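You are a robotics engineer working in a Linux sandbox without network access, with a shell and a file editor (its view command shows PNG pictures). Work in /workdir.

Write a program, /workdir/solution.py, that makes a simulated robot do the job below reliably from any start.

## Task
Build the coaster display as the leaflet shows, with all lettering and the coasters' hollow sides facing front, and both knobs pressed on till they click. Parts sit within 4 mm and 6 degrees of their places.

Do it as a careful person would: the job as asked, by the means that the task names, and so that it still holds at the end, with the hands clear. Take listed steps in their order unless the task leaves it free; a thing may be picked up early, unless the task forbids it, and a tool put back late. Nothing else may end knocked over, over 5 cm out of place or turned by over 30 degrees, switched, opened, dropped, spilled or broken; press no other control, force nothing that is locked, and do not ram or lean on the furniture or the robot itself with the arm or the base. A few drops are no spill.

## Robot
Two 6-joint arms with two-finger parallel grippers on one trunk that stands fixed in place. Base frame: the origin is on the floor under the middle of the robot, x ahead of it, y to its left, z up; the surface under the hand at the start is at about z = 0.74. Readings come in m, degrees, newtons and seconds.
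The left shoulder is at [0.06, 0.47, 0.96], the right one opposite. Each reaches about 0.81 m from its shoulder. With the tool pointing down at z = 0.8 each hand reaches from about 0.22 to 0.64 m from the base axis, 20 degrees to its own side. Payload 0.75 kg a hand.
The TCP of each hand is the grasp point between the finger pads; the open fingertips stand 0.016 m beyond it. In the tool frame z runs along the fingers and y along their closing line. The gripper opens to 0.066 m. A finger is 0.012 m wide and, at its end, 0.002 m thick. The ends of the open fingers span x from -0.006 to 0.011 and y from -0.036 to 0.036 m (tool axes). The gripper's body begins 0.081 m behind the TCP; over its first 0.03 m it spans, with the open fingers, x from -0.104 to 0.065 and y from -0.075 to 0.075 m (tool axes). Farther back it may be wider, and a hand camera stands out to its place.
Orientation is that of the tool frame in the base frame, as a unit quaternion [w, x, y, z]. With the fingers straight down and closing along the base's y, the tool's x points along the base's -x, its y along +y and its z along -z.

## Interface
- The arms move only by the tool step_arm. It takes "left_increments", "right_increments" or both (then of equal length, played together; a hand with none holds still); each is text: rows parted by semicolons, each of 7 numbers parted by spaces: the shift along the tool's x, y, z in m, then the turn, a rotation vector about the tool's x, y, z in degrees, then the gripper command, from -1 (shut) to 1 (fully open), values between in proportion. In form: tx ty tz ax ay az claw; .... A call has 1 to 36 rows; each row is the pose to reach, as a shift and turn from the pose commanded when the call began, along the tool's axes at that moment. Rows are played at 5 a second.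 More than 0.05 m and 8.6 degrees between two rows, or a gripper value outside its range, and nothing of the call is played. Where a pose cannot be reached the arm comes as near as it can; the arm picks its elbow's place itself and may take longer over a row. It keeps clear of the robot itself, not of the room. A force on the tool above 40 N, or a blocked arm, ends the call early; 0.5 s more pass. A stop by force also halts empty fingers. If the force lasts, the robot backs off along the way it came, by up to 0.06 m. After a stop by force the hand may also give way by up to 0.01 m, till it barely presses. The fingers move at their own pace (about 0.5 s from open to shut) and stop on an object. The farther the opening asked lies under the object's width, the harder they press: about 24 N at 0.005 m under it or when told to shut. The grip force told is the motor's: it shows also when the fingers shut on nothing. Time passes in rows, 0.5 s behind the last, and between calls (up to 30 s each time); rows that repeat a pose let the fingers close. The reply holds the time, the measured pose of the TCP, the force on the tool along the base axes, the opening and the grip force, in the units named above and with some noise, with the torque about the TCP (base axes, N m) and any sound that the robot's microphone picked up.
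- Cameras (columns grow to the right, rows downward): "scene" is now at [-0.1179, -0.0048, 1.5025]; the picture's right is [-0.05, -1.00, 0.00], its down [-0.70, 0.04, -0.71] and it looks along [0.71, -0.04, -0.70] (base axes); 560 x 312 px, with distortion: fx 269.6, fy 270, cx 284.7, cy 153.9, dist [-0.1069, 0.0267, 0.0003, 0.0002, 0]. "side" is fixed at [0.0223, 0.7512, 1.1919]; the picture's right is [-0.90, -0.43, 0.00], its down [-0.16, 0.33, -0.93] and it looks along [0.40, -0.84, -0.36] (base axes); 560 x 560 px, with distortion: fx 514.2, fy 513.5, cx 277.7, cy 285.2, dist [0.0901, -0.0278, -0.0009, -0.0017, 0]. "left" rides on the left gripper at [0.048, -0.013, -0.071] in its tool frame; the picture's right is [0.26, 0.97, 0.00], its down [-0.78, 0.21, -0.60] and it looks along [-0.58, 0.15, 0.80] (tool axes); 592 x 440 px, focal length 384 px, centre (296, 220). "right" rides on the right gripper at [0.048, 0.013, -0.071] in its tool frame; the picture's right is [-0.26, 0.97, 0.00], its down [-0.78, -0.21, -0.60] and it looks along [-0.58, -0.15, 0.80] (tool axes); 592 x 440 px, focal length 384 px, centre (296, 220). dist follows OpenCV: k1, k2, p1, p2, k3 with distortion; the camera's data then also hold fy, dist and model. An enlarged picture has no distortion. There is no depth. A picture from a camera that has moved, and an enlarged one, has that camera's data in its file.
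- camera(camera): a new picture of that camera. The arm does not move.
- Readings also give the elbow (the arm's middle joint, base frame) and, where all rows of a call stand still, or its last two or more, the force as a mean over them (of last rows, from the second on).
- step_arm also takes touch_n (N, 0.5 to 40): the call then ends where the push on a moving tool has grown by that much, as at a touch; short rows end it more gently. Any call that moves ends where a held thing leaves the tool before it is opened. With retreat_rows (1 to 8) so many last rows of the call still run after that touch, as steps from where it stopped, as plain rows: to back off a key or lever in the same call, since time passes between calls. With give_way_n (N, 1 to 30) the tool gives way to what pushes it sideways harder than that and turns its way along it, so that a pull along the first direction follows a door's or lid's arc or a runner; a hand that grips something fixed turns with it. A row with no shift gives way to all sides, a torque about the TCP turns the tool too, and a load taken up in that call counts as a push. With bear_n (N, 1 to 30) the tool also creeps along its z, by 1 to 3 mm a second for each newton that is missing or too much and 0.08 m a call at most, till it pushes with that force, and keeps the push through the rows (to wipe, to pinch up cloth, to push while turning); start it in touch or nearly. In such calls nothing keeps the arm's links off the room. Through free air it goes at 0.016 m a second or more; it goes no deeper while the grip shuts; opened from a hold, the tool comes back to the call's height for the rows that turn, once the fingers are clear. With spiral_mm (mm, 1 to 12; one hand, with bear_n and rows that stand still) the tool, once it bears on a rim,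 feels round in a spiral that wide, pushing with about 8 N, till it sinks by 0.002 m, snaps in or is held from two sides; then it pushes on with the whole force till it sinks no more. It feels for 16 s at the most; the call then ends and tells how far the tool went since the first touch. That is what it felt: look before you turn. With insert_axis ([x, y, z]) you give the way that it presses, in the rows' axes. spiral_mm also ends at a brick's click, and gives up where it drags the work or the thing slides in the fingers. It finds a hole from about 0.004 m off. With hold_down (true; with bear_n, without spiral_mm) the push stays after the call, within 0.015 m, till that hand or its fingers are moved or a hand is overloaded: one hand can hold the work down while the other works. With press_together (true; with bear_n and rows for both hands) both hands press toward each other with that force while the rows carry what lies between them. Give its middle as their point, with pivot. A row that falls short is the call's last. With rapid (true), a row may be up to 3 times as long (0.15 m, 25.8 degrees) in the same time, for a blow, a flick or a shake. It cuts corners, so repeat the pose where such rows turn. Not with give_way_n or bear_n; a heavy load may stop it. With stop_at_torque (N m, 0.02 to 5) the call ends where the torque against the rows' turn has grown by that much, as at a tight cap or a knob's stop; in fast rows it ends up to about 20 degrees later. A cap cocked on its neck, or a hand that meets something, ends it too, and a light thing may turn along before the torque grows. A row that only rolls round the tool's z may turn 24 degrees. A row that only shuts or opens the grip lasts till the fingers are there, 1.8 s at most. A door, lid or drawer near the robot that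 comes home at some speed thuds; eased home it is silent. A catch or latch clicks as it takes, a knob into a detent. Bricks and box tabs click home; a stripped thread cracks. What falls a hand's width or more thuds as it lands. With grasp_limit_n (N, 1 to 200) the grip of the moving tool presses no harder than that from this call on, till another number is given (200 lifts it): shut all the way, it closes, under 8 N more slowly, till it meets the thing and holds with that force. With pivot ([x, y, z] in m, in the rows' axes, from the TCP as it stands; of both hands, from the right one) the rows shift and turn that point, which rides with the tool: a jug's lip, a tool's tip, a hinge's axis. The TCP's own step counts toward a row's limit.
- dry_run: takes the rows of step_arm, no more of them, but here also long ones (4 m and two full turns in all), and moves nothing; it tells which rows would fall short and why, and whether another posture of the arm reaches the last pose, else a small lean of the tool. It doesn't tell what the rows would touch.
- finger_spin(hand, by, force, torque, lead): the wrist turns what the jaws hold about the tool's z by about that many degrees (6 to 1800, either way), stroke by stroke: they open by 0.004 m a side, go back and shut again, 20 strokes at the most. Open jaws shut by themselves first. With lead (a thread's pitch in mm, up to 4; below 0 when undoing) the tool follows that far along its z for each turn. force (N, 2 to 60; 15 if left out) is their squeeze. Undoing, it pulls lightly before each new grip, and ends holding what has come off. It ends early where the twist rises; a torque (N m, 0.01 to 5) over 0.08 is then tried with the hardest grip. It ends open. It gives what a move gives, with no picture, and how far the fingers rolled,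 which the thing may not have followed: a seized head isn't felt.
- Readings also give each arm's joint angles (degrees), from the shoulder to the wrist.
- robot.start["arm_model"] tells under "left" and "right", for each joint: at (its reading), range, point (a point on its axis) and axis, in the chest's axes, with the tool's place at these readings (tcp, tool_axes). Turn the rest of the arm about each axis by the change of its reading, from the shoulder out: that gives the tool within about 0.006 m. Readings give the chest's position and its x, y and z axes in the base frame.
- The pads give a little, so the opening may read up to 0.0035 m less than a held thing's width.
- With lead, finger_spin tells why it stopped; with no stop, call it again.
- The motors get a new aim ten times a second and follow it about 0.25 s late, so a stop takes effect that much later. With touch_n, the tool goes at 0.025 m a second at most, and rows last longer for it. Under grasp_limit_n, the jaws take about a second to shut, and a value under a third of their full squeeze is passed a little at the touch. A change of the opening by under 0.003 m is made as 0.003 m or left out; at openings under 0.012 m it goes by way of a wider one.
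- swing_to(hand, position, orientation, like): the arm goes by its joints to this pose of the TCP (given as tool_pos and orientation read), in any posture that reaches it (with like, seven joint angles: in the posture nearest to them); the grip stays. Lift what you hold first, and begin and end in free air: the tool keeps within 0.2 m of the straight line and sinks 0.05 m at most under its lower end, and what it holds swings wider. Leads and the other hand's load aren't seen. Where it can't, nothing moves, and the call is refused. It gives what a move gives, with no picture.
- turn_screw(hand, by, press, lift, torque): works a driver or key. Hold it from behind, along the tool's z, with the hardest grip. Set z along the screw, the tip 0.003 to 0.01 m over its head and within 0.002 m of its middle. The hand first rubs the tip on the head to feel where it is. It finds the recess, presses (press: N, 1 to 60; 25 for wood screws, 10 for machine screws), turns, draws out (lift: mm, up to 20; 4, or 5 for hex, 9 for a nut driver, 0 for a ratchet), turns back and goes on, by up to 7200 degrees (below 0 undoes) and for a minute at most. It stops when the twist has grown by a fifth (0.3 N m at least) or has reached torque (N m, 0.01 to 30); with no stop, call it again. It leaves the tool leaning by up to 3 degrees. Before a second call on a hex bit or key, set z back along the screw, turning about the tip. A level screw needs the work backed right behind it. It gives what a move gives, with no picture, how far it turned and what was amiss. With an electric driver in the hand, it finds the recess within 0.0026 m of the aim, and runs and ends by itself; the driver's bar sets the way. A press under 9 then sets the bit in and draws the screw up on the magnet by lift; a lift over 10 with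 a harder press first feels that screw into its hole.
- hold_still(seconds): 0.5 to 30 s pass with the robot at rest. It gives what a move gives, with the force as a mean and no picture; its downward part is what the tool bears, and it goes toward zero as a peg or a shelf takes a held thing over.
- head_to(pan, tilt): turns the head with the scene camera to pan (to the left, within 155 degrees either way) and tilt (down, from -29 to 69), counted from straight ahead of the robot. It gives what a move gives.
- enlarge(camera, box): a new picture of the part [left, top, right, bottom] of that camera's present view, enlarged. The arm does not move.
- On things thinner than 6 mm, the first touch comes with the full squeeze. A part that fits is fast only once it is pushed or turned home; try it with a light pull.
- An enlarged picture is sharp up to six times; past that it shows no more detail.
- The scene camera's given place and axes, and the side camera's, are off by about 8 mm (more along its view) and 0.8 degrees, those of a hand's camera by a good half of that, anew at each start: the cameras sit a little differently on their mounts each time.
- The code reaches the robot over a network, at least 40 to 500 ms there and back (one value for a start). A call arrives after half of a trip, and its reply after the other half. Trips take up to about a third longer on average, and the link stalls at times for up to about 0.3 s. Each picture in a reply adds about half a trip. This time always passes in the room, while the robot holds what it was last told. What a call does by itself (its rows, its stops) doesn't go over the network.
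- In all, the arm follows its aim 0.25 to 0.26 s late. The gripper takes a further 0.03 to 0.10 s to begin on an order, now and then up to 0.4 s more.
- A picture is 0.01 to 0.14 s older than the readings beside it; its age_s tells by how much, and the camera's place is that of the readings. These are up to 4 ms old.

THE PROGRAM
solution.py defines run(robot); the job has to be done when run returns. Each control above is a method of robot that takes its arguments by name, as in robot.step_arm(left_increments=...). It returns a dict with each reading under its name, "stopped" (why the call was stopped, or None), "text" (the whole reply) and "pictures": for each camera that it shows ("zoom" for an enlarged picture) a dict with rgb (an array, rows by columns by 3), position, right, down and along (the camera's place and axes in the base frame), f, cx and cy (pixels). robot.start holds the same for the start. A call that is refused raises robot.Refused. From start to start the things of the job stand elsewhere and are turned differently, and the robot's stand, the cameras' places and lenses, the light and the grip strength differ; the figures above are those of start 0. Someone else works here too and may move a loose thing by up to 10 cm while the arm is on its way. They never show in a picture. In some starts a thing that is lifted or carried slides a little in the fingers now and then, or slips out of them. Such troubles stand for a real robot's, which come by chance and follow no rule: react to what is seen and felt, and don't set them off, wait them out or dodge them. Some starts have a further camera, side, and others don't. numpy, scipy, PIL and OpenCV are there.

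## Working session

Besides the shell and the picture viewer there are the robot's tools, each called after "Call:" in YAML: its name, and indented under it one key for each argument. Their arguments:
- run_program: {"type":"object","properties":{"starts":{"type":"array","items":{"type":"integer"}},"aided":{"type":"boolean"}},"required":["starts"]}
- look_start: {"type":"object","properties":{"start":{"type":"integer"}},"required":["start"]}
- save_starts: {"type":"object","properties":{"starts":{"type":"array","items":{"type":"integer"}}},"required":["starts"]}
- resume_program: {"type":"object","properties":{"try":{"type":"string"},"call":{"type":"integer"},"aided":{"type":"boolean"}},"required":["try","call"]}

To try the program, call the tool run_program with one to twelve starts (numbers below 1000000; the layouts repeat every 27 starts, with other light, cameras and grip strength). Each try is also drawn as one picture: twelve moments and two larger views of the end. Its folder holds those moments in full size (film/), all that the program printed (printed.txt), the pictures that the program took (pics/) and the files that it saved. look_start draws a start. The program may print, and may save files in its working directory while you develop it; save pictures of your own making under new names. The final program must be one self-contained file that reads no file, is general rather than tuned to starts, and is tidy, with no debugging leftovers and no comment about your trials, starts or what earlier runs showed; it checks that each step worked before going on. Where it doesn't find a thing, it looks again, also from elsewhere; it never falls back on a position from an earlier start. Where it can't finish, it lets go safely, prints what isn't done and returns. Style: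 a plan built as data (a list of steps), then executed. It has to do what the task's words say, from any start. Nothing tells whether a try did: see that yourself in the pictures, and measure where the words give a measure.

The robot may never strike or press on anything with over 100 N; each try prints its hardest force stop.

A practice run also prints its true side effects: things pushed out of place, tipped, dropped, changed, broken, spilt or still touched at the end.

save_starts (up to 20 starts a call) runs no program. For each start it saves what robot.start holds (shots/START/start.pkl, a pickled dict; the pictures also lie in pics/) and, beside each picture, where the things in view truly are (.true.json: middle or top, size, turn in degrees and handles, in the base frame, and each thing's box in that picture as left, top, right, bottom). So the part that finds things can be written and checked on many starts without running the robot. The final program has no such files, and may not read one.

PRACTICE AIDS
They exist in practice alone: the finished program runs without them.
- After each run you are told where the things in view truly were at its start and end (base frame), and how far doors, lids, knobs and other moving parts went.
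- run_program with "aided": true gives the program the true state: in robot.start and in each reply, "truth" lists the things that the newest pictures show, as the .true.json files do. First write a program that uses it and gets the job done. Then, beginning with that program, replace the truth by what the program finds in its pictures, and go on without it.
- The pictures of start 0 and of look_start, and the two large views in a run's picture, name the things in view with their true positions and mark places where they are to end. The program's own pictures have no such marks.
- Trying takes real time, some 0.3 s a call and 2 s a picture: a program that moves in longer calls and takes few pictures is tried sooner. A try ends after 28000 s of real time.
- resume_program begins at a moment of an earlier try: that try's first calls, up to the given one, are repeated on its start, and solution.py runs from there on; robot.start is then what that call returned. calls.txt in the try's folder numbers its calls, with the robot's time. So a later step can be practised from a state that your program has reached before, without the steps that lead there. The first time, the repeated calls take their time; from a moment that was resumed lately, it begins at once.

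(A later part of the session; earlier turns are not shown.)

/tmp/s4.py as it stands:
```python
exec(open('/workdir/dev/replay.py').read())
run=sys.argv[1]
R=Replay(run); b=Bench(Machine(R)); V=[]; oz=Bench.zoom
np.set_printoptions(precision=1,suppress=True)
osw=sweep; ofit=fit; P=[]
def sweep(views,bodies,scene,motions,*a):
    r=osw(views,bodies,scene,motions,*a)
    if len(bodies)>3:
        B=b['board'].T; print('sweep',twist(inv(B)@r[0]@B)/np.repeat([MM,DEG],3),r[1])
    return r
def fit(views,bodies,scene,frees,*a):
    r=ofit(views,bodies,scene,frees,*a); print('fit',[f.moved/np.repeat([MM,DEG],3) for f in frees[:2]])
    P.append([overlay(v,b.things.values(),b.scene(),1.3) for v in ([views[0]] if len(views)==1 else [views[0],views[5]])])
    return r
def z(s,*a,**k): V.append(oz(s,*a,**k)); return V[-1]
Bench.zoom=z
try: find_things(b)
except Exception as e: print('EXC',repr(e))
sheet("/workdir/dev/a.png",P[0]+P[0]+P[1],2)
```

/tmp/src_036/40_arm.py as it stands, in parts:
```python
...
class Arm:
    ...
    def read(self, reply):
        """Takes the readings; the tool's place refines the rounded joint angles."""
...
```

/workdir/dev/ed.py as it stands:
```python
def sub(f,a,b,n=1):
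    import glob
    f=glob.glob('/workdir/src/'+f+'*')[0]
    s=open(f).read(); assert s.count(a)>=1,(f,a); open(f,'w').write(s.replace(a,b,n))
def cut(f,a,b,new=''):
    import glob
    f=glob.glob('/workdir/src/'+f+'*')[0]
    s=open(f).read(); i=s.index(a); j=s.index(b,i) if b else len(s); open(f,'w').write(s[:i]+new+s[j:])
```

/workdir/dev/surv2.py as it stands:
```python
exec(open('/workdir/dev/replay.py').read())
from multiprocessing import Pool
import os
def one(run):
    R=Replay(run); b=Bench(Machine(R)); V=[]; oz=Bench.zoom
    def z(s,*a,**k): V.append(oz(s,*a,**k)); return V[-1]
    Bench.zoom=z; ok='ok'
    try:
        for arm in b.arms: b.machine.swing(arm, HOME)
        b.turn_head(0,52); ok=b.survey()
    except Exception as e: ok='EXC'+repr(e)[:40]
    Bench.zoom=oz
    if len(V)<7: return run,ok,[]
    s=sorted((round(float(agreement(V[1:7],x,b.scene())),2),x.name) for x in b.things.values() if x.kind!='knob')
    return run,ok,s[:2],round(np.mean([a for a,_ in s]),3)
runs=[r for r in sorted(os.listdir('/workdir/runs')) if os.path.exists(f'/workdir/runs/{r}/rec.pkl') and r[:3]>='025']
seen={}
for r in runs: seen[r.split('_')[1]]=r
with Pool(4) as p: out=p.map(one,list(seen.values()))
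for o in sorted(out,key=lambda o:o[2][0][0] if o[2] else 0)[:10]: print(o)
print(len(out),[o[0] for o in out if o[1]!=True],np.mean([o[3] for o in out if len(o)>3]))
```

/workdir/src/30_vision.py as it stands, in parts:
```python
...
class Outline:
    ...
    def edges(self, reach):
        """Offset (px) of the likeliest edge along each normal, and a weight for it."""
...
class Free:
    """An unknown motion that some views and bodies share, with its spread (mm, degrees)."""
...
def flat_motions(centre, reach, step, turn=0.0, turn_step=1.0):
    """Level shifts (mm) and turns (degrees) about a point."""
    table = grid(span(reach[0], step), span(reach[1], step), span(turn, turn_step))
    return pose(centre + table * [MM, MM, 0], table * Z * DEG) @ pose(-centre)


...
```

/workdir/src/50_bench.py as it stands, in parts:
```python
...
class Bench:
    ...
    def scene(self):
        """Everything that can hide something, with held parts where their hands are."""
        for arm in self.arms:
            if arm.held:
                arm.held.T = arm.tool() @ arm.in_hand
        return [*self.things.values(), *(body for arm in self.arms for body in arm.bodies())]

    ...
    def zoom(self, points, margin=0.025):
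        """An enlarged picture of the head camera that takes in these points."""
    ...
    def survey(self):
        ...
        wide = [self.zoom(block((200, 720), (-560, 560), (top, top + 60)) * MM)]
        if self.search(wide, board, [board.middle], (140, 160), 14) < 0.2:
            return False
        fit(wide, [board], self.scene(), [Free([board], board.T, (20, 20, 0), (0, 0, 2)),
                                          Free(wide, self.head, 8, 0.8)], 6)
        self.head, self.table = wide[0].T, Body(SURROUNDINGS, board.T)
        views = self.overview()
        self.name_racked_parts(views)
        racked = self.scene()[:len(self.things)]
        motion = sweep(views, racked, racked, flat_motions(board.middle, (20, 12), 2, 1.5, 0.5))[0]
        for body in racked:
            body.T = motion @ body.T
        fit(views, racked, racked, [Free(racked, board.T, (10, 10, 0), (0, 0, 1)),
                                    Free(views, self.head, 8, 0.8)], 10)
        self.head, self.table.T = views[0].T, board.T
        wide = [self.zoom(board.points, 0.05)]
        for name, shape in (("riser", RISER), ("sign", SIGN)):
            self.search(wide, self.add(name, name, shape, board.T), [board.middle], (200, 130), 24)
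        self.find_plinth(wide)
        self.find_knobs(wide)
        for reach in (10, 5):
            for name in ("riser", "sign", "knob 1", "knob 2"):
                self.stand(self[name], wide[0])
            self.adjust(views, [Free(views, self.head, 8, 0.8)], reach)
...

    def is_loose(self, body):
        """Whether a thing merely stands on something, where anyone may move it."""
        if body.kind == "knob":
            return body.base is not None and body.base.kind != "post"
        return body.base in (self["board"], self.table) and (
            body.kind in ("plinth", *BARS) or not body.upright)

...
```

View /workdir/dev/a.png

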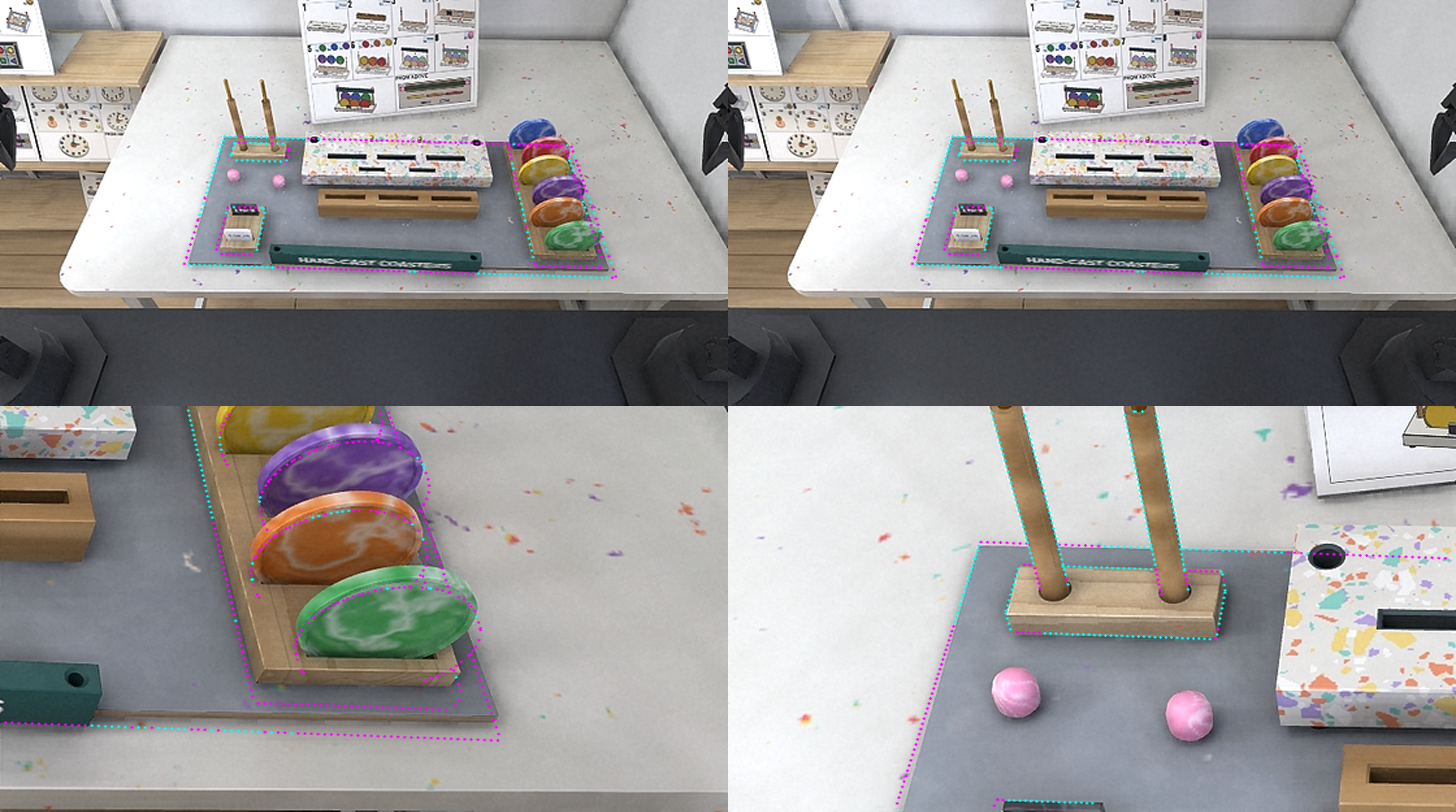

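```bash
cd /workdir; python - <<'E'
exec(open('dev/ed.py').read())
cut('50',"        racked = self.scene()[:len(self.things)]","        wide = [self.zoom(board.points, 0.05)]","        self.align_board(views)\n")
sub('50',"""    def is_loose(self, body):""","""    def align_board(self, views):
        \"\"\"Fits the board by the parts in its racks, which stand out better than its own edges.\"\"\"
        board, *_ = group = list(self.things.values())
        motions = flat_motions(board.middle, (20, 12), 2, 3.5, 0.5)
        motion = sweep(views, group[1:], group, motions)[0]
        for body in group:
            body.T = motion @ body.T
        fit(views, group, group, [Free(group, board.T, (10, 10, 0), (0, 0, 1)),
                                  Free(views, self.head, 8, 0.8)], 10)
        self.head = views[0].T

    def is_loose(self, body):""")
E
python /tmp/s4.py 025_start70; time python dev/surv2.py
```

```text
fit [array([ 1.8,  0.8, -0. ,  0. , -0. ,  0. ]), array([ 0.1, -2.1, -3.2, -0.1,  0.2, -0.1])]
sweep [15.7  8.6 -0.  -0.  -0.  -1. ] 0.4703585224573692
fit [array([  5.4, -13.3,  -0. ,   0. ,   0. ,   2. ]), array([-8.6, -2.2, -7.7,  0.4,  0.9, -0.1])]
fit [array([-0.4,  0.9,  0.9,  0.1,  0. , -0.1]), array([ 0.3, -0.6,  0. ,  0. ,  0. ,  0. ])]
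fit [array([-0. , -0.1,  0. , -0. ,  0. , -0. ]), array([-0.1, -0. , -0. ,  0. , -0. , -0. ])]
('032_start161', True, [(0.76, 'board'), (0.86, 'orange coaster')], np.float64(0.942))
('026_start66', True, [(0.78, 'board'), (0.83, 'orange coaster')], np.float64(0.946))
('027_start74', True, [(0.79, 'board'), (0.81, 'orange coaster')], np.float64(0.954))
('032_start111', True, [(0.79, 'board'), (0.84, 'orange coaster')], np.float64(0.953))
('026_start60', True, [(0.8, 'board'), (0.81, 'orange coaster')], np.float64(0.928))
('026_start73', True, [(0.8, 'plinth'), (0.84, 'orange coaster')], np.float64(0.937))
('033_start168', True, [(0.8, 'orange coaster'), (0.82, 'board')], np.float64(0.932))
('026_start72', True, [(0.81, 'orange coaster'), (0.83, 'board')], np.float64(0.951))
('033_start174', True, [(0.81, 'orange coaster'), (0.87, 'post 1')], np.float64(0.947))
('025_start78', True, [(0.82, 'board'), (0.83, 'orange coaster')], np.float64(0.942))
37 [] 0.945918918918919
real	2m30.243s
user	4m42.930s
sys	0m11.254s
```

```bash
cd /workdir; cat dev/t5.py; cat dev/build.sh; dev/build.sh debug t3 t5; cat src/80_skills.py | sed -n 1,260p
```

```text
# own test faults around the sign
def inject5(robot):
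    rng = np.random.default_rng(int(abs(robot.start['left_tool_pos'][1]) * 1e4) + 1); state = dict(skew=2, pull=PULL(rng)); G = globals()
    old_above, old_init, old_mount = Threading.above, Threading.__init__, mount
    def init(self, *a):
        old_init(self, *a); self.skew = np.eye(4)
        if state['skew']:
            state['skew'] -= 1; y = rng.choice([180, -180]); self.skew = at(0, y) @ at(yaw=rng.choice([-1, 1]) * rng.uniform(1, 2)) @ at(0, -y); print('   TEST skew', mmdeg(self.skew))
    def above(self, height): return shifted(tool_for(self.arm, self.place.T @ self.skew), self.aside + Z * height)
    Threading.__init__, Threading.above = init, above
    old_locate = locate
    def my_locate(bench, name):
        if name == 'sign' and state['pull'] and bench['red coaster'].base is bench['plinth']:
            state['pull'] = False; post = bench['post %d' % rng.integers(1, 3)]; keep = post.T, post.base, post.origin
            way = best_pick(bench, post, KINDS['post']); take(bench, post, way); arm = way.arm
            bench.machine.glide(arm, shifted(arm.tool(), np.array([rng.uniform(-.02, .03), np.sign(post.T[1, 3]) * .016, -.012])), .004)
            bench.machine.grip([arm], .05); arm.held = None; bench.machine.glide(arm, arm.tool() @ at(z=-60)); post.T, post.base, post.origin = keep
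            print('Trouble: TEST pulled', post.name)
        old_locate(bench, name)
    G['locate'] = my_locate
PULL = lambda rng: rng.random() < .6
_run = run
def run(robot):
    inject5(robot); _run(robot)
#!/bin/bash
cd /workdir
cat src/*.py > solution.py
for f in "$@"; do cat dev/$f.py >> solution.py; done
python -m py_compile solution.py && wc -l solution.py; rm -rf __pycache__
2483 solution.py


# ---------------------------------------------------------------------------
# Skills
# ---------------------------------------------------------------------------

def make_room(bench, arm):
    if not bench.other(arm).at_home:
        travel(bench, bench.other(arm), HOME)


def withdraw(bench):
    for arm in bench.arms:
        travel(bench, arm, HOME)


def reach_for(bench, arm, part, kind, hold):
    """Brings the open fingers to either side of a part."""
    machine = bench.machine
    machine.grip([arm], kind.gap)
    travel(bench, arm, arm.solve(part.T @ hold @ BACK_OFF))
    if bench.is_loose(part) and bench.follow(part) or bench.look(arm, part, reach=12) < SEEN:
        raise Failed(f"the {part.name} is not where it was")
    machine.glide(arm, part.T @ hold @ at(z=-28), 0.004)
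    for short in (23, 18, 13, 8, 4, 1, 0):
        goal = part.T @ hold @ at(z=-short)
        machine.creep(arm, goal, 0.3)
        if norm((goal - arm.tool())[:3, 3]) > (5 + short / 2) * MM:
            raise Failed(f"the {arm.side} hand does not get to the {part.name}")
    if bench.is_loose(part) and bench.follow(part):
        raise Failed(f"the {part.name} has been moved")


def check_grip(arm, part, kind):
    if abs(arm.opening / MM - kind.width + 1.5) > 4.5:
        raise Failed(f"the {arm.side} hand did not close on the {part.name}")


def take(bench, part, way):
    """Grips a part and lifts it clear."""
    machine, arm, kind = bench.machine, way.arm, way.kind
    if not np.isfinite(way.cost):
        raise Failed(f"no hand can move the {part.name}")
    make_room(bench, arm)
    reach_for(bench, arm, part, kind, way.hold)
    machine.grip([arm], 0)
    machine.clicked = False
    part.leave(0 if bench.is_loose(part) else kind.sink * MM)
    check_grip(arm, part, kind)
    arm.clasp(part, kind, way.hold)
    machine.lift(arm, kind.sink * MM + HOVER)
    bench.look(arm, part)
    check_hold(arm)


def tool_for(arm, goal):
    """The tool's pose that puts the held part at a goal."""
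    return goal @ inv(arm.in_hand)


class Lowering:
    """Brings a held part down into a place, by sight and by touch."""

    def __init__(self, bench, arm, place, aside):
        self.bench, self.machine, self.arm, self.part = bench, bench.machine, arm, arm.held
        self.aside = aside * [1, 1, 0]
        tools = tool_for(arm, place.T @ arm.kind.turns)
        cost = visit_costs(bench, arm, arm.kind, tools, [self.part])
        if not np.isfinite(cost).any():
            raise Failed(f"the {arm.side} hand cannot bring the {self.part.name} to its place")
        self.place = Place(place.base, place.seat @ arm.kind.turns[cost.argmin()], place.sink)

    def above(self, height):
        return shifted(tool_for(self.arm, self.place.T), self.aside + Z * height)

    def offset(self):
        return (self.arm.tool() @ self.arm.in_hand - self.place.T)[:3, 3]

    def astray(self):
        return norm(self.offset()[:2]) > 7 * MM or self.offset()[2] < -5 * MM

    def watch(self):
        self.bench.look(self.arm, self.part, self.place.T)
        check_hold(self.arm)

    def approach(self):
        """Comes to just above the place, and returns the height last aimed at."""
        arm, sink = self.arm, self.place.sink
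        travel(self.bench, arm, arm.solve(self.above(sink + HOVER + 12 * MM)))
        plinth = self.bench["plinth"]
        if self.place.base in self.bench.pile(plinth) and self.bench.follow(plinth):
            travel(self.bench, arm, arm.solve(self.above(sink + HOVER + 12 * MM)))
        self.watch()
        self.machine.glide(arm, self.above(sink + HOVER), 0.003)
        level, watched = sink + HOVER, False
        while self.offset()[2] > sink + 4 * MM and level > sink - 10 * MM:
            level -= 3 * MM
            self.machine.creep(arm, self.above(level))
            if not watched and self.offset()[2] < sink + 11 * MM:
                watched = True
                self.watch()
        return level

    def sink(self, level, enough):
        """Goes down till the part rests no higher than enough; wiggles it where it catches."""
        arm, wiggles, stalls = self.arm, 0, 0
        while wiggles < 5 and level > -25 * MM:
            before = self.offset()[2]
            level -= 7 * MM if 6 * MM < before < self.place.sink - 8 * MM else 3 * MM
            self.machine.creep(arm, self.above(level), 0)
            stalls = stalls + 1 if self.offset()[2] > before - 1.2 * MM else 0
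            while (stalls > 2 or stalls and arm.force[2] > 5) and wiggles < 5:
                before = self.offset()[2]
                if before < min(enough, (2.5 + 1.5 * wiggles) * MM):
                    return
                wiggles += 1
                toward = np.clip(-1000 * self.offset(), -2, 2) * [1, 1, 0]
                circle = ring(1.5 + 0.6 * wiggles, -wiggles / 2, sides=8) + toward
                self.machine.push(arm, self.above(level), [*circle, 0 * Z])
                if self.astray():
                    return
                stalls *= self.offset()[2] > before - 1.5 * MM

    def press(self):
        """Pushes down ever harder till a click is heard."""
        for force in (5, 10, 15, 20, 25, 30):
            self.machine.push(self.arm, self.above(0), [-Z * force] * 2)
            if self.machine.clicked:
                return True
        return False


class Threading(Lowering):
    """Brings the sign down over both posts, which may lean a little in their holes."""

    def watch(self):
        super().watch()
        posts = sorted((self.bench[name] for name in POSTS), key=lambda post: post.T[1, 3])
        for post in posts:
            if self.bench.is_gone(post, self.bench.last_views):
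                post.leave(KINDS["post"].sink * MM)
                raise Failed(f"the {post.name} has left its hole")
        if self.offset()[2] > self.place.sink:
            holes = carry(self.place.T, SIGN_HOLES * MM)
            tips = np.vstack([carry(post.T, POST_TIP * MM) for post in posts])
            onto = level_motion(holes[holes[:, 1].argsort()], tips)
            self.place.seat = inv(self.place.base.T) @ onto @ self.place.T

    def sink(self, level, enough):
        """Goes on only if both tips have entered; a sign with one end caught tilts and jams."""
        while -10 * MM < level - self.offset()[2] and self.offset()[2] > self.place.sink - 6 * MM:
            level -= 3 * MM
            self.machine.creep(self.arm, self.above(level), 0)
        self.watch()
        if abs(self.part.T[2, 1]) < 1.5 * DEG:
            super().sink(level, enough)


def has_lost(arm):
    return arm.opening < (arm.kind.width - 5) * MM


def check_hold(arm):
    if has_lost(arm):
        raise Failed(f"the {arm.held.name} slipped out of the fingers")


def let_go(bench, arm, place):
    """Opens the fingers, draws them back and checks that the part has stayed in its place."""
    machine, part = bench.machine, arm.held
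    machine.relax([arm])
    machine.grip([arm], arm.kind.gap)
    arm.held, part.base, part.T = None, place.base, place.T
    machine.glide(arm, arm.tool() @ BACK_OFF, 0.008)
    if bench.look(arm, part) < SEEN:
        part.base = None
        raise Failed(f"the {part.name} did not stay in its place")


def put(bench, arm, place):
    """Sets the held part into a place; a knob on a post is pressed till it clicks."""
    arm.held.target, snaps = place, place.base.kind == "post"
    enough = 7 * MM if snaps else np.clip(0.4 * place.sink, 4 * MM, 6 * MM)
    drift, threads = np.zeros(3), arm.held.kind == "sign" and place.sink > 0
    for probe in np.array([0 * X, 0 * X, -X, X, Y, -Y]) * 2.5:
        aside = place.T[:3, :3] @ (probe - arm.kind.ahead * X) * MM - drift
        lowering = (Threading if threads else Lowering)(bench, arm, place, aside)
        bench.machine.clicked = False
        lowering.sink(lowering.approach(), enough)
        lowering.watch()
        home = lowering.offset()[2] < enough + 1 * MM and not lowering.astray()
        if snaps:
            home = bench.machine.clicked or home and lowering.press()
        if home:
            return let_go(bench, arm, lowering.place)
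        drift = np.clip(lowering.offset() - lowering.aside, -2 * MM, 2 * MM)
        bench.machine.relax([arm])
        bench.machine.lift(arm, place.sink + HOVER - lowering.offset()[2])
    raise Failed(f"the {arm.held.name} does not go in")


def move(bench, part, way):
    take(bench, part, way)
    put(bench, way.arm, way.place)


def hand_over(bench, giver, offer, way):
    """Passes the held part to the other hand, at the joint angles of the offer."""
    machine, part = bench.machine, giver.held
    taker, kind, hold = way.arm, way.kind, way.hold
    travel(bench, giver, offer)
    bench.look(giver, part)
    check_hold(giver)
    giver.held = None
    try:
        reach_for(bench, taker, part, kind, hold)
        machine.grip([taker], 0)
        check_grip(taker, part, kind)
    except Failed:
        giver.held = part
        free_hand(bench, taker)
        raise
    taker.clasp(part, kind, hold)
    machine.grip([giver], giver.kind.gap + 6 * MM)
    machine.glide(giver, giver.tool() @ BACK_OFF, 0.008)
    make_room(bench, taker)
    bench.look(taker, part)
    check_hold(taker)


def set_down(bench, arm):
    """Puts a held part back where it came from, or else on whatever is right below it."""
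    machine = bench.machine
    machine.relax([arm])
    if arm.held.kind == "knob" and machine.clicked:
        return let_go(bench, arm, arm.held.target)
    try:
        machine.lift(arm, arm.kind.sink * MM + HOVER)
        machine.swing(arm, arm.q - sag(arm.q))
        put(bench, arm, arm.held.origin)
    except Failed:
        if arm.held:
            machine.touch_down(arm)


def free_hand(bench, arm):
    """Sets down what a hand holds, and draws it back from whatever it is at."""
    machine = bench.machine
    if arm.held and not has_lost(arm):
        set_down(bench, arm)
    if arm.held:
        lost, arm.held = arm.held, None
        lost.T = arm.tool() @ arm.in_hand
        lost.T = shifted(lost.T, Z * (TABLE_TOP - lost.points[:, 2].min()))
    if not arm.at_home:
        machine.relax([arm])
        machine.grip([arm], min(FULL_OPENING, max(arm.gap, arm.opening + 14 * MM)))
        with suppress(Failed):
            machine.glide(arm, arm.tool() @ BACK_OFF, 0.008)
        machine.swing(arm, arm.q - sag(arm.q))
```

Call:
run_program:
  starts: [1002,70,74,176,1004,188]
  aided: true

```text
start 1002: the program ran to its end; ended at 1358 s after 1007 calls; force stops 0; side effects: none; picture: runs/038_start1002/film.png
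truly, at the start (base frame, m): terrazzo display plinth middle [0.546, 0.003, 0.777], turned -89.0 degrees; slotted oak riser middle [0.421, 0.001, 0.771], turned -89.0 degrees; purple display coaster middle [0.44, -0.319, 0.8], turned -89.0 degrees; blue display coaster middle [0.601, -0.3, 0.8], turned -89.0 degrees; green display coaster middle [0.332, -0.321, 0.8], turned -89.0 degrees; yellow display coaster middle [0.493, -0.302, 0.8], turned -89.0 degrees; orange display coaster middle [0.385, -0.304, 0.8], turned -89.0 degrees; red display coaster middle [0.548, -0.317, 0.8], turned -89.0 degrees; sign post middle [0.57, 0.344, 0.852], turned -89.0 degrees; sign post middle [0.571, 0.274, 0.852], turned -89.0 degrees; header sign middle [0.341, -0.001, 0.769], turned -89.0 degrees; black price tile middle [0.39, 0.305, 0.774], turned -89.0 degrees; white price tile middle [0.33, 0.304, 0.774], turned -89.0 degrees; post knob middle [0.481, 0.317, 0.762], turned 106.0 degrees; post knob middle [0.481, 0.272, 0.762], turned -89.0 degrees; coaster display work board middle [0.461, 0.002, 0.753], turned -89.0 degrees
truly, at the end (base frame, m): terrazzo display plinth middle [0.383, -0.009, 0.777], turned -90.0 degrees; slotted oak riser middle [0.42, -0.009, 0.813], turned -90.0 degrees; purple display coaster middle [0.422, 0.095, 0.868], turned -90.0 degrees; blue display coaster middle [0.421, -0.011, 0.868], turned -90.0 degrees; green display coaster middle [0.42, -0.113, 0.868], turned -90.0 degrees; yellow display coaster middle [0.372, 0.095, 0.823], turned -90.0 degrees; orange display coaster middle [0.371, -0.006, 0.823], turned -90.0 degrees; red display coaster middle [0.371, -0.112, 0.823], turned -90.0 degrees; sign post middle [0.421, 0.171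, 0.871], turned 151.0 degrees; sign post middle [0.417, -0.189, 0.871], turned 177.0 degrees; header sign middle [0.411, -0.009, 0.943], turned -88.0 degrees; black price tile middle [0.336, 0.044, 0.8], turned -90.0 degrees; white price tile middle [0.335, -0.062, 0.8], turned -90.0 degrees; post knob middle [0.421, 0.171, 0.977], turned -91.0 degrees; post knob middle [0.415, -0.189, 0.977], turned 89.0 degrees
Trouble: the riser is not where it was. 230 | Trouble: the sign is not in its place. 955 | Trouble: the sign is not in its place. 969 | Trouble: the sign is not in its place. 983 | Trouble: the sign is not in its place. 997 | UNDONE inspect ()

start 70: the program ran to its end; ended at 1336 s after 965 calls; force stops 0; side effects: none; picture: runs/038_start70/film.png
truly, at the start (base frame, m): terrazzo display plinth middle [0.559, -0.076, 0.777], turned -91.0 degrees; slotted oak riser middle [0.434, -0.074, 0.771], turned -91.0 degrees; purple display coaster middle [0.444, -0.395, 0.8], turned -91.0 degrees; blue display coaster middle [0.606, -0.38, 0.8], turned -91.0 degrees; green display coaster middle [0.336, -0.393, 0.8], turned -91.0 degrees; yellow display coaster middle [0.498, -0.379, 0.8], turned -91.0 degrees; orange display coaster middle [0.39, -0.378, 0.8], turned -91.0 degrees; red display coaster middle [0.552, -0.396, 0.8], turned -91.0 degrees; sign post middle [0.593, 0.264, 0.852], turned -91.0 degrees; sign post middle [0.592, 0.194, 0.852], turned -91.0 degrees; header sign middle [0.309, -0.026, 0.769], turned -92.0 degrees; black price tile middle [0.413, 0.231, 0.774], turned -91.0 degrees; white price tile middle [0.353, 0.232, 0.774], turned -91.0 degrees; post knob middle [0.518, 0.275, 0.762], turned -6.0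 degrees; post knob middle [0.502, 0.176, 0.762], turned 118.0 degrees; coaster display work board middle [0.474, -0.075, 0.753], turned -91.0 degrees
truly, at the end (base frame, m): terrazzo display plinth middle [0.382, -0.044, 0.777], turned -89.0 degrees; slotted oak riser middle [0.419, -0.043, 0.813], turned -89.0 degrees; purple display coaster middle [0.416, 0.066, 0.868], turned -89.0 degrees; blue display coaster middle [0.418, -0.045, 0.868], turned -89.0 degrees; green display coaster middle [0.421, -0.146, 0.868], turned -89.0 degrees; yellow display coaster middle [0.368, 0.064, 0.823], turned -89.0 degrees; orange display coaster middle [0.37, -0.041, 0.823], turned -89.0 degrees; red display coaster middle [0.371, -0.147, 0.823], turned -89.0 degrees; sign post middle [0.416, 0.137, 0.871], turned 170.0 degrees; sign post middle [0.422, -0.223, 0.871], turned 41.0 degrees; header sign middle [0.419, -0.043, 0.943], turned -89.0 degrees; black price tile middle [0.333, 0.008, 0.8], turned -89.0 degrees; white price tile middle [0.335, -0.098, 0.8], turned -89.0 degrees; post knob middle [0.416, 0.136, 0.977], turned 77.0 degrees; post knob middle [0.422, -0.223, 0.977], turned -80.0 degrees
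BUILT

start 74: the program ran to its end; ended at 1782 s after 1071 calls; force stops 0; side effects: none; picture: runs/038_start74/film.png
truly, at the start (base frame, m): terrazzo display plinth middle [0.505, 0.013, 0.777], turned -90.0 degrees; slotted oak riser middle [0.38, 0.012, 0.771], turned -90.0 degrees; purple display coaster middle [0.394, -0.308, 0.8], turned -90.0 degrees; blue display coaster middle [0.556, -0.291, 0.8], turned -90.0 degrees; green display coaster middle [0.286, -0.309, 0.8], turned -90.0 degrees; yellow display coaster middle [0.448, -0.292, 0.8], turned -90.0 degrees; orange display coaster middle [0.34, -0.292, 0.8], turned -90.0 degrees; red display coaster middle [0.502, -0.307, 0.8], turned -90.0 degrees; sign post middle [0.533, 0.353, 0.852], turned -90.0 degrees; sign post middle [0.533, 0.283, 0.852], turned -90.0 degrees; header sign middle [0.311, 0.001, 0.769], turned 89.0 degrees; black price tile middle [0.353, 0.317, 0.774], turned -90.0 degrees; white price tile middle [0.293, 0.317, 0.774], turned -90.0 degrees; post knob middle [0.453, 0.408, 0.762], turned -139.0 degrees; post knob middle [0.463, 0.255, 0.762], turned 27.0 degrees; coaster display work board middle [0.42, 0.012, 0.753], turned -90.0 degrees
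truly, at the end (base frame, m): terrazzo display plinth middle [0.388, 0.012, 0.777], turned -88.0 degrees; slotted oak riser middle [0.425, 0.014, 0.813], turned -88.0 degrees; purple display coaster middle [0.423, 0.122, 0.868], turned -89.0 degrees; blue display coaster middle [0.426, 0.016, 0.868], turned -88.0 degrees; green display coaster middle [0.428, -0.09, 0.868], turned -89.0 degrees; yellow display coaster middle [0.373, 0.115, 0.823], turned -88.0 degrees; orange display coaster middle [0.376, 0.009, 0.823], turned -89.0 degrees; red display coaster middle [0.379, -0.092, 0.823], turned -88.0 degrees; sign post middle [0.42, 0.193, 0.871], turned -112.0 degrees; sign post middle [0.431, -0.167, 0.871], turned -148.0 degrees; header sign middle [0.425, 0.013, 0.943], turned -88.0 degrees; black price tile middle [0.339, 0.063, 0.8], turned -88.0 degrees; white price tile middle [0.342, -0.043, 0.8], turned -88.0 degrees; post knob middle [0.42, 0.193, 0.977], turned -79.0 degrees; post knob middle [0.431, -0.167, 0.977], turned -151.0 degrees
Trouble: TEST pulled post 2 729 | Trouble: the post 2 has left its hole. 753 | BUILT

start 176: the program ran to its end; ended at 1668 s after 1099 calls; force stops 0; side effects: none; picture: runs/038_start176/film.png
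truly, at the start (base frame, m): terrazzo display plinth middle [0.541, -0.011, 0.777], turned 83.0 degrees; slotted oak riser middle [0.421, -0.041, 0.771], turned -91.0 degrees; purple display coaster middle [0.43, -0.361, 0.8], turned -91.0 degrees; blue display coaster middle [0.592, -0.347, 0.8], turned -91.0 degrees; green display coaster middle [0.322, -0.359, 0.8], turned -91.0 degrees; yellow display coaster middle [0.484, -0.345, 0.8], turned -91.0 degrees; orange display coaster middle [0.376, -0.344, 0.8], turned -91.0 degrees; red display coaster middle [0.538, -0.362, 0.8], turned -91.0 degrees; sign post middle [0.58, 0.297, 0.852], turned -91.0 degrees; sign post middle [0.579, 0.227, 0.852], turned -91.0 degrees; header sign middle [0.365, -0.04, 0.769], turned -95.0 degrees; black price tile middle [0.4, 0.265, 0.774], turned -91.0 degrees; white price tile middle [0.34, 0.265, 0.774], turned -91.0 degrees; post knob middle [0.475, 0.313, 0.762], turned 6.0 degrees; post knob middle [0.489, 0.229, 0.762], turned -91.0 degrees; coaster display work board middle [0.461, -0.041, 0.753], turned -91.0 degrees
truly, at the end (base frame, m): terrazzo display plinth middle [0.372, -0.003, 0.777], turned 90.0 degrees; slotted oak riser middle [0.335, -0.003, 0.813], turned -90.0 degrees; purple display coaster middle [0.335, -0.111, 0.868], turned 90.0 degrees; blue display coaster middle [0.335, 0.0, 0.868], turned 90.0 degrees; green display coaster middle [0.335, 0.105, 0.868], turned 90.0 degrees; yellow display coaster middle [0.383, -0.11, 0.823], turned 90.0 degrees; orange display coaster middle [0.384, -0.003, 0.823], turned 90.0 degrees; red display coaster middle [0.384, 0.105, 0.823], turned 90.0 degrees; sign post middle [0.335, 0.177, 0.871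], turned -160.0 degrees; sign post middle [0.334, -0.183, 0.871], turned -163.0 degrees; header sign middle [0.335, -0.003, 0.943], turned 90.0 degrees; black price tile middle [0.42, -0.057, 0.8], turned 90.0 degrees; white price tile middle [0.42, 0.05, 0.8], turned 90.0 degrees; post knob middle [0.335, 0.177, 0.977], turned 157.0 degrees; post knob middle [0.334, -0.183, 0.977], turned -27.0 degrees
Trouble: TEST pulled post 1 724 | Trouble: the post 1 has left its hole. 775 | BUILT

start 1004: the program ran to its end; ended at 1593 s after 1059 calls; force stops 0; side effects: none; picture: runs/038_start1004/film.png
truly, at the start (base frame, m): terrazzo display plinth middle [0.492, -0.001, 0.777], turned -90.0 degrees; slotted oak riser middle [0.367, -0.002, 0.771], turned -90.0 degrees; purple display coaster middle [0.381, -0.322, 0.8], turned -90.0 degrees; blue display coaster middle [0.543, -0.305, 0.8], turned -90.0 degrees; green display coaster middle [0.273, -0.322, 0.8], turned -90.0 degrees; yellow display coaster middle [0.435, -0.305, 0.8], turned -90.0 degrees; orange display coaster middle [0.327, -0.306, 0.8], turned -90.0 degrees; red display coaster middle [0.489, -0.321, 0.8], turned -90.0 degrees; sign post middle [0.521, 0.339, 0.852], turned -90.0 degrees; sign post middle [0.521, 0.269, 0.852], turned -90.0 degrees; header sign middle [0.277, 0.026, 0.769], turned 103.0 degrees; black price tile middle [0.341, 0.303, 0.774], turned -90.0 degrees; white price tile middle [0.281, 0.303, 0.774], turned -90.0 degrees; post knob middle [0.438, 0.358, 0.762], turned -23.0 degrees; post knob middle [0.431, 0.269, 0.762], turned -90.0 degrees; coaster display work board middle [0.407, -0.001, 0.753], turned -90.0 degrees
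truly, at the end (base frame, m): terrazzo display plinth middle [0.38, 0.002, 0.777], turned -90.0 degrees; slotted oak riser middle [0.418, 0.002, 0.813], turned -89.0 degrees; purple display coaster middle [0.417, 0.107, 0.868], turned -89.0 degrees; blue display coaster middle [0.418, 0.002, 0.868], turned -90.0 degrees; green display coaster middle [0.419, -0.101, 0.868], turned -89.0 degrees; yellow display coaster middle [0.368, 0.107, 0.823], turned -89.0 degrees; orange display coaster middle [0.369, 0.003, 0.823], turned -90.0 degrees; red display coaster middle [0.369, -0.102, 0.823], turned -90.0 degrees; sign post middle [0.416, 0.182, 0.871], turned 150.0 degrees; sign post middle [0.419, -0.178, 0.871], turned 8.0 degrees; header sign middle [0.418, 0.002, 0.943], turned -90.0 degrees; black price tile middle [0.332, 0.054, 0.8], turned -90.0 degrees; white price tile middle [0.333, -0.052, 0.8], turned -90.0 degrees; post knob middle [0.416, 0.182, 0.977], turned 51.0 degrees; post knob middle [0.419, -0.178, 0.977], turned 40.0 degrees
Trouble: TEST pulled post 1 720 | Trouble: the post 1 has left its hole. 744 | BUILT

start 188: the program ran to its end; ended at 2283 s after 1299 calls; force stops 0; side effects: cd post1 on the floor; picture: runs/038_start188/film.png
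truly, at the start (base frame, m): terrazzo display plinth middle [0.574, -0.045, 0.777], turned 88.0 degrees; slotted oak riser middle [0.462, -0.131, 0.771], turned 93.0 degrees; purple display coaster middle [0.488, -0.376, 0.8], turned -89.0 degrees; blue display coaster middle [0.65, -0.356, 0.8], turned -89.0 degrees; green display coaster middle [0.38, -0.378, 0.8], turned -89.0 degrees; yellow display coaster middle [0.542, -0.358, 0.8], turned -89.0 degrees; orange display coaster middle [0.434, -0.361, 0.8], turned -89.0 degrees; red display coaster middle [0.596, -0.373, 0.8], turned -89.0 degrees; sign post middle [0.613, 0.288, 0.852], turned -89.0 degrees; sign post middle [0.615, 0.218, 0.852], turned -89.0 degrees; header sign middle [0.387, -0.058, 0.769], turned -89.0 degrees; black price tile middle [0.434, 0.248, 0.774], turned -89.0 degrees; white price tile middle [0.374, 0.247, 0.774], turned -89.0 degrees; post knob middle [0.531, 0.333, 0.762], turned 139.0 degrees; post knob middle [0.533, 0.226, 0.762], turned -35.0 degrees; coaster display work board middle [0.507, -0.055, 0.753], turned -89.0 degrees
truly, at the end (base frame, m): terrazzo display plinth middle [0.414, -0.026, 0.777], turned 91.0 degrees; slotted oak riser middle [0.377, -0.026, 0.813], turned 91.0 degrees; purple display coaster middle [0.379, -0.131, 0.868], turned 90.0 degrees; blue display coaster middle [0.378, -0.029, 0.868], turned 91.0 degrees; green display coaster middle [0.376, 0.082, 0.868], turned 91.0 degrees; yellow display coaster middle [0.427, -0.134, 0.823], turned 91.0 degrees; orange display coaster middle [0.426, -0.023, 0.823], turned 91.0 degrees; red display coaster middle [0.424, 0.083, 0.823], turned 91.0 degrees; sign post middle [0.374, 0.153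, 0.871], turned -97.0 degrees; sign post middle [0.017, -0.29, 0.008], turned -83.0 degrees; header sign middle [0.41, -0.032, 0.811], turned 91.0 degrees; black price tile middle [0.463, -0.078, 0.8], turned 91.0 degrees; white price tile middle [0.461, 0.028, 0.8], turned 91.0 degrees; post knob middle [0.531, 0.333, 0.762], turned 139.0 degrees; post knob middle [0.532, 0.226, 0.762], turned -35.0 degrees
Trouble: TEST pulled post 1 823 | Trouble: the post 1 has left its hole. 944 | Trouble: the post 1 is nowhere to be seen. 1101 | Trouble: the post 1 is nowhere to be seen. 1200 | Trouble: the post 1 is nowhere to be seen. 1286 | UNDONE mount ('sign',)
```

```bash
cd /workdir; grep -n -A40 "^sign " runs/038_start1002/log.txt | cut -c1-200 | head -70; grep -c "TEST skew" runs/038*/log.txt
```

```text
runs/038_start1002/log.txt:2
runs/038_start1004/log.txt:2
runs/038_start176/log.txt:2
runs/038_start188/log.txt:2
runs/038_start70/log.txt:2
runs/038_start74/log.txt:2
```

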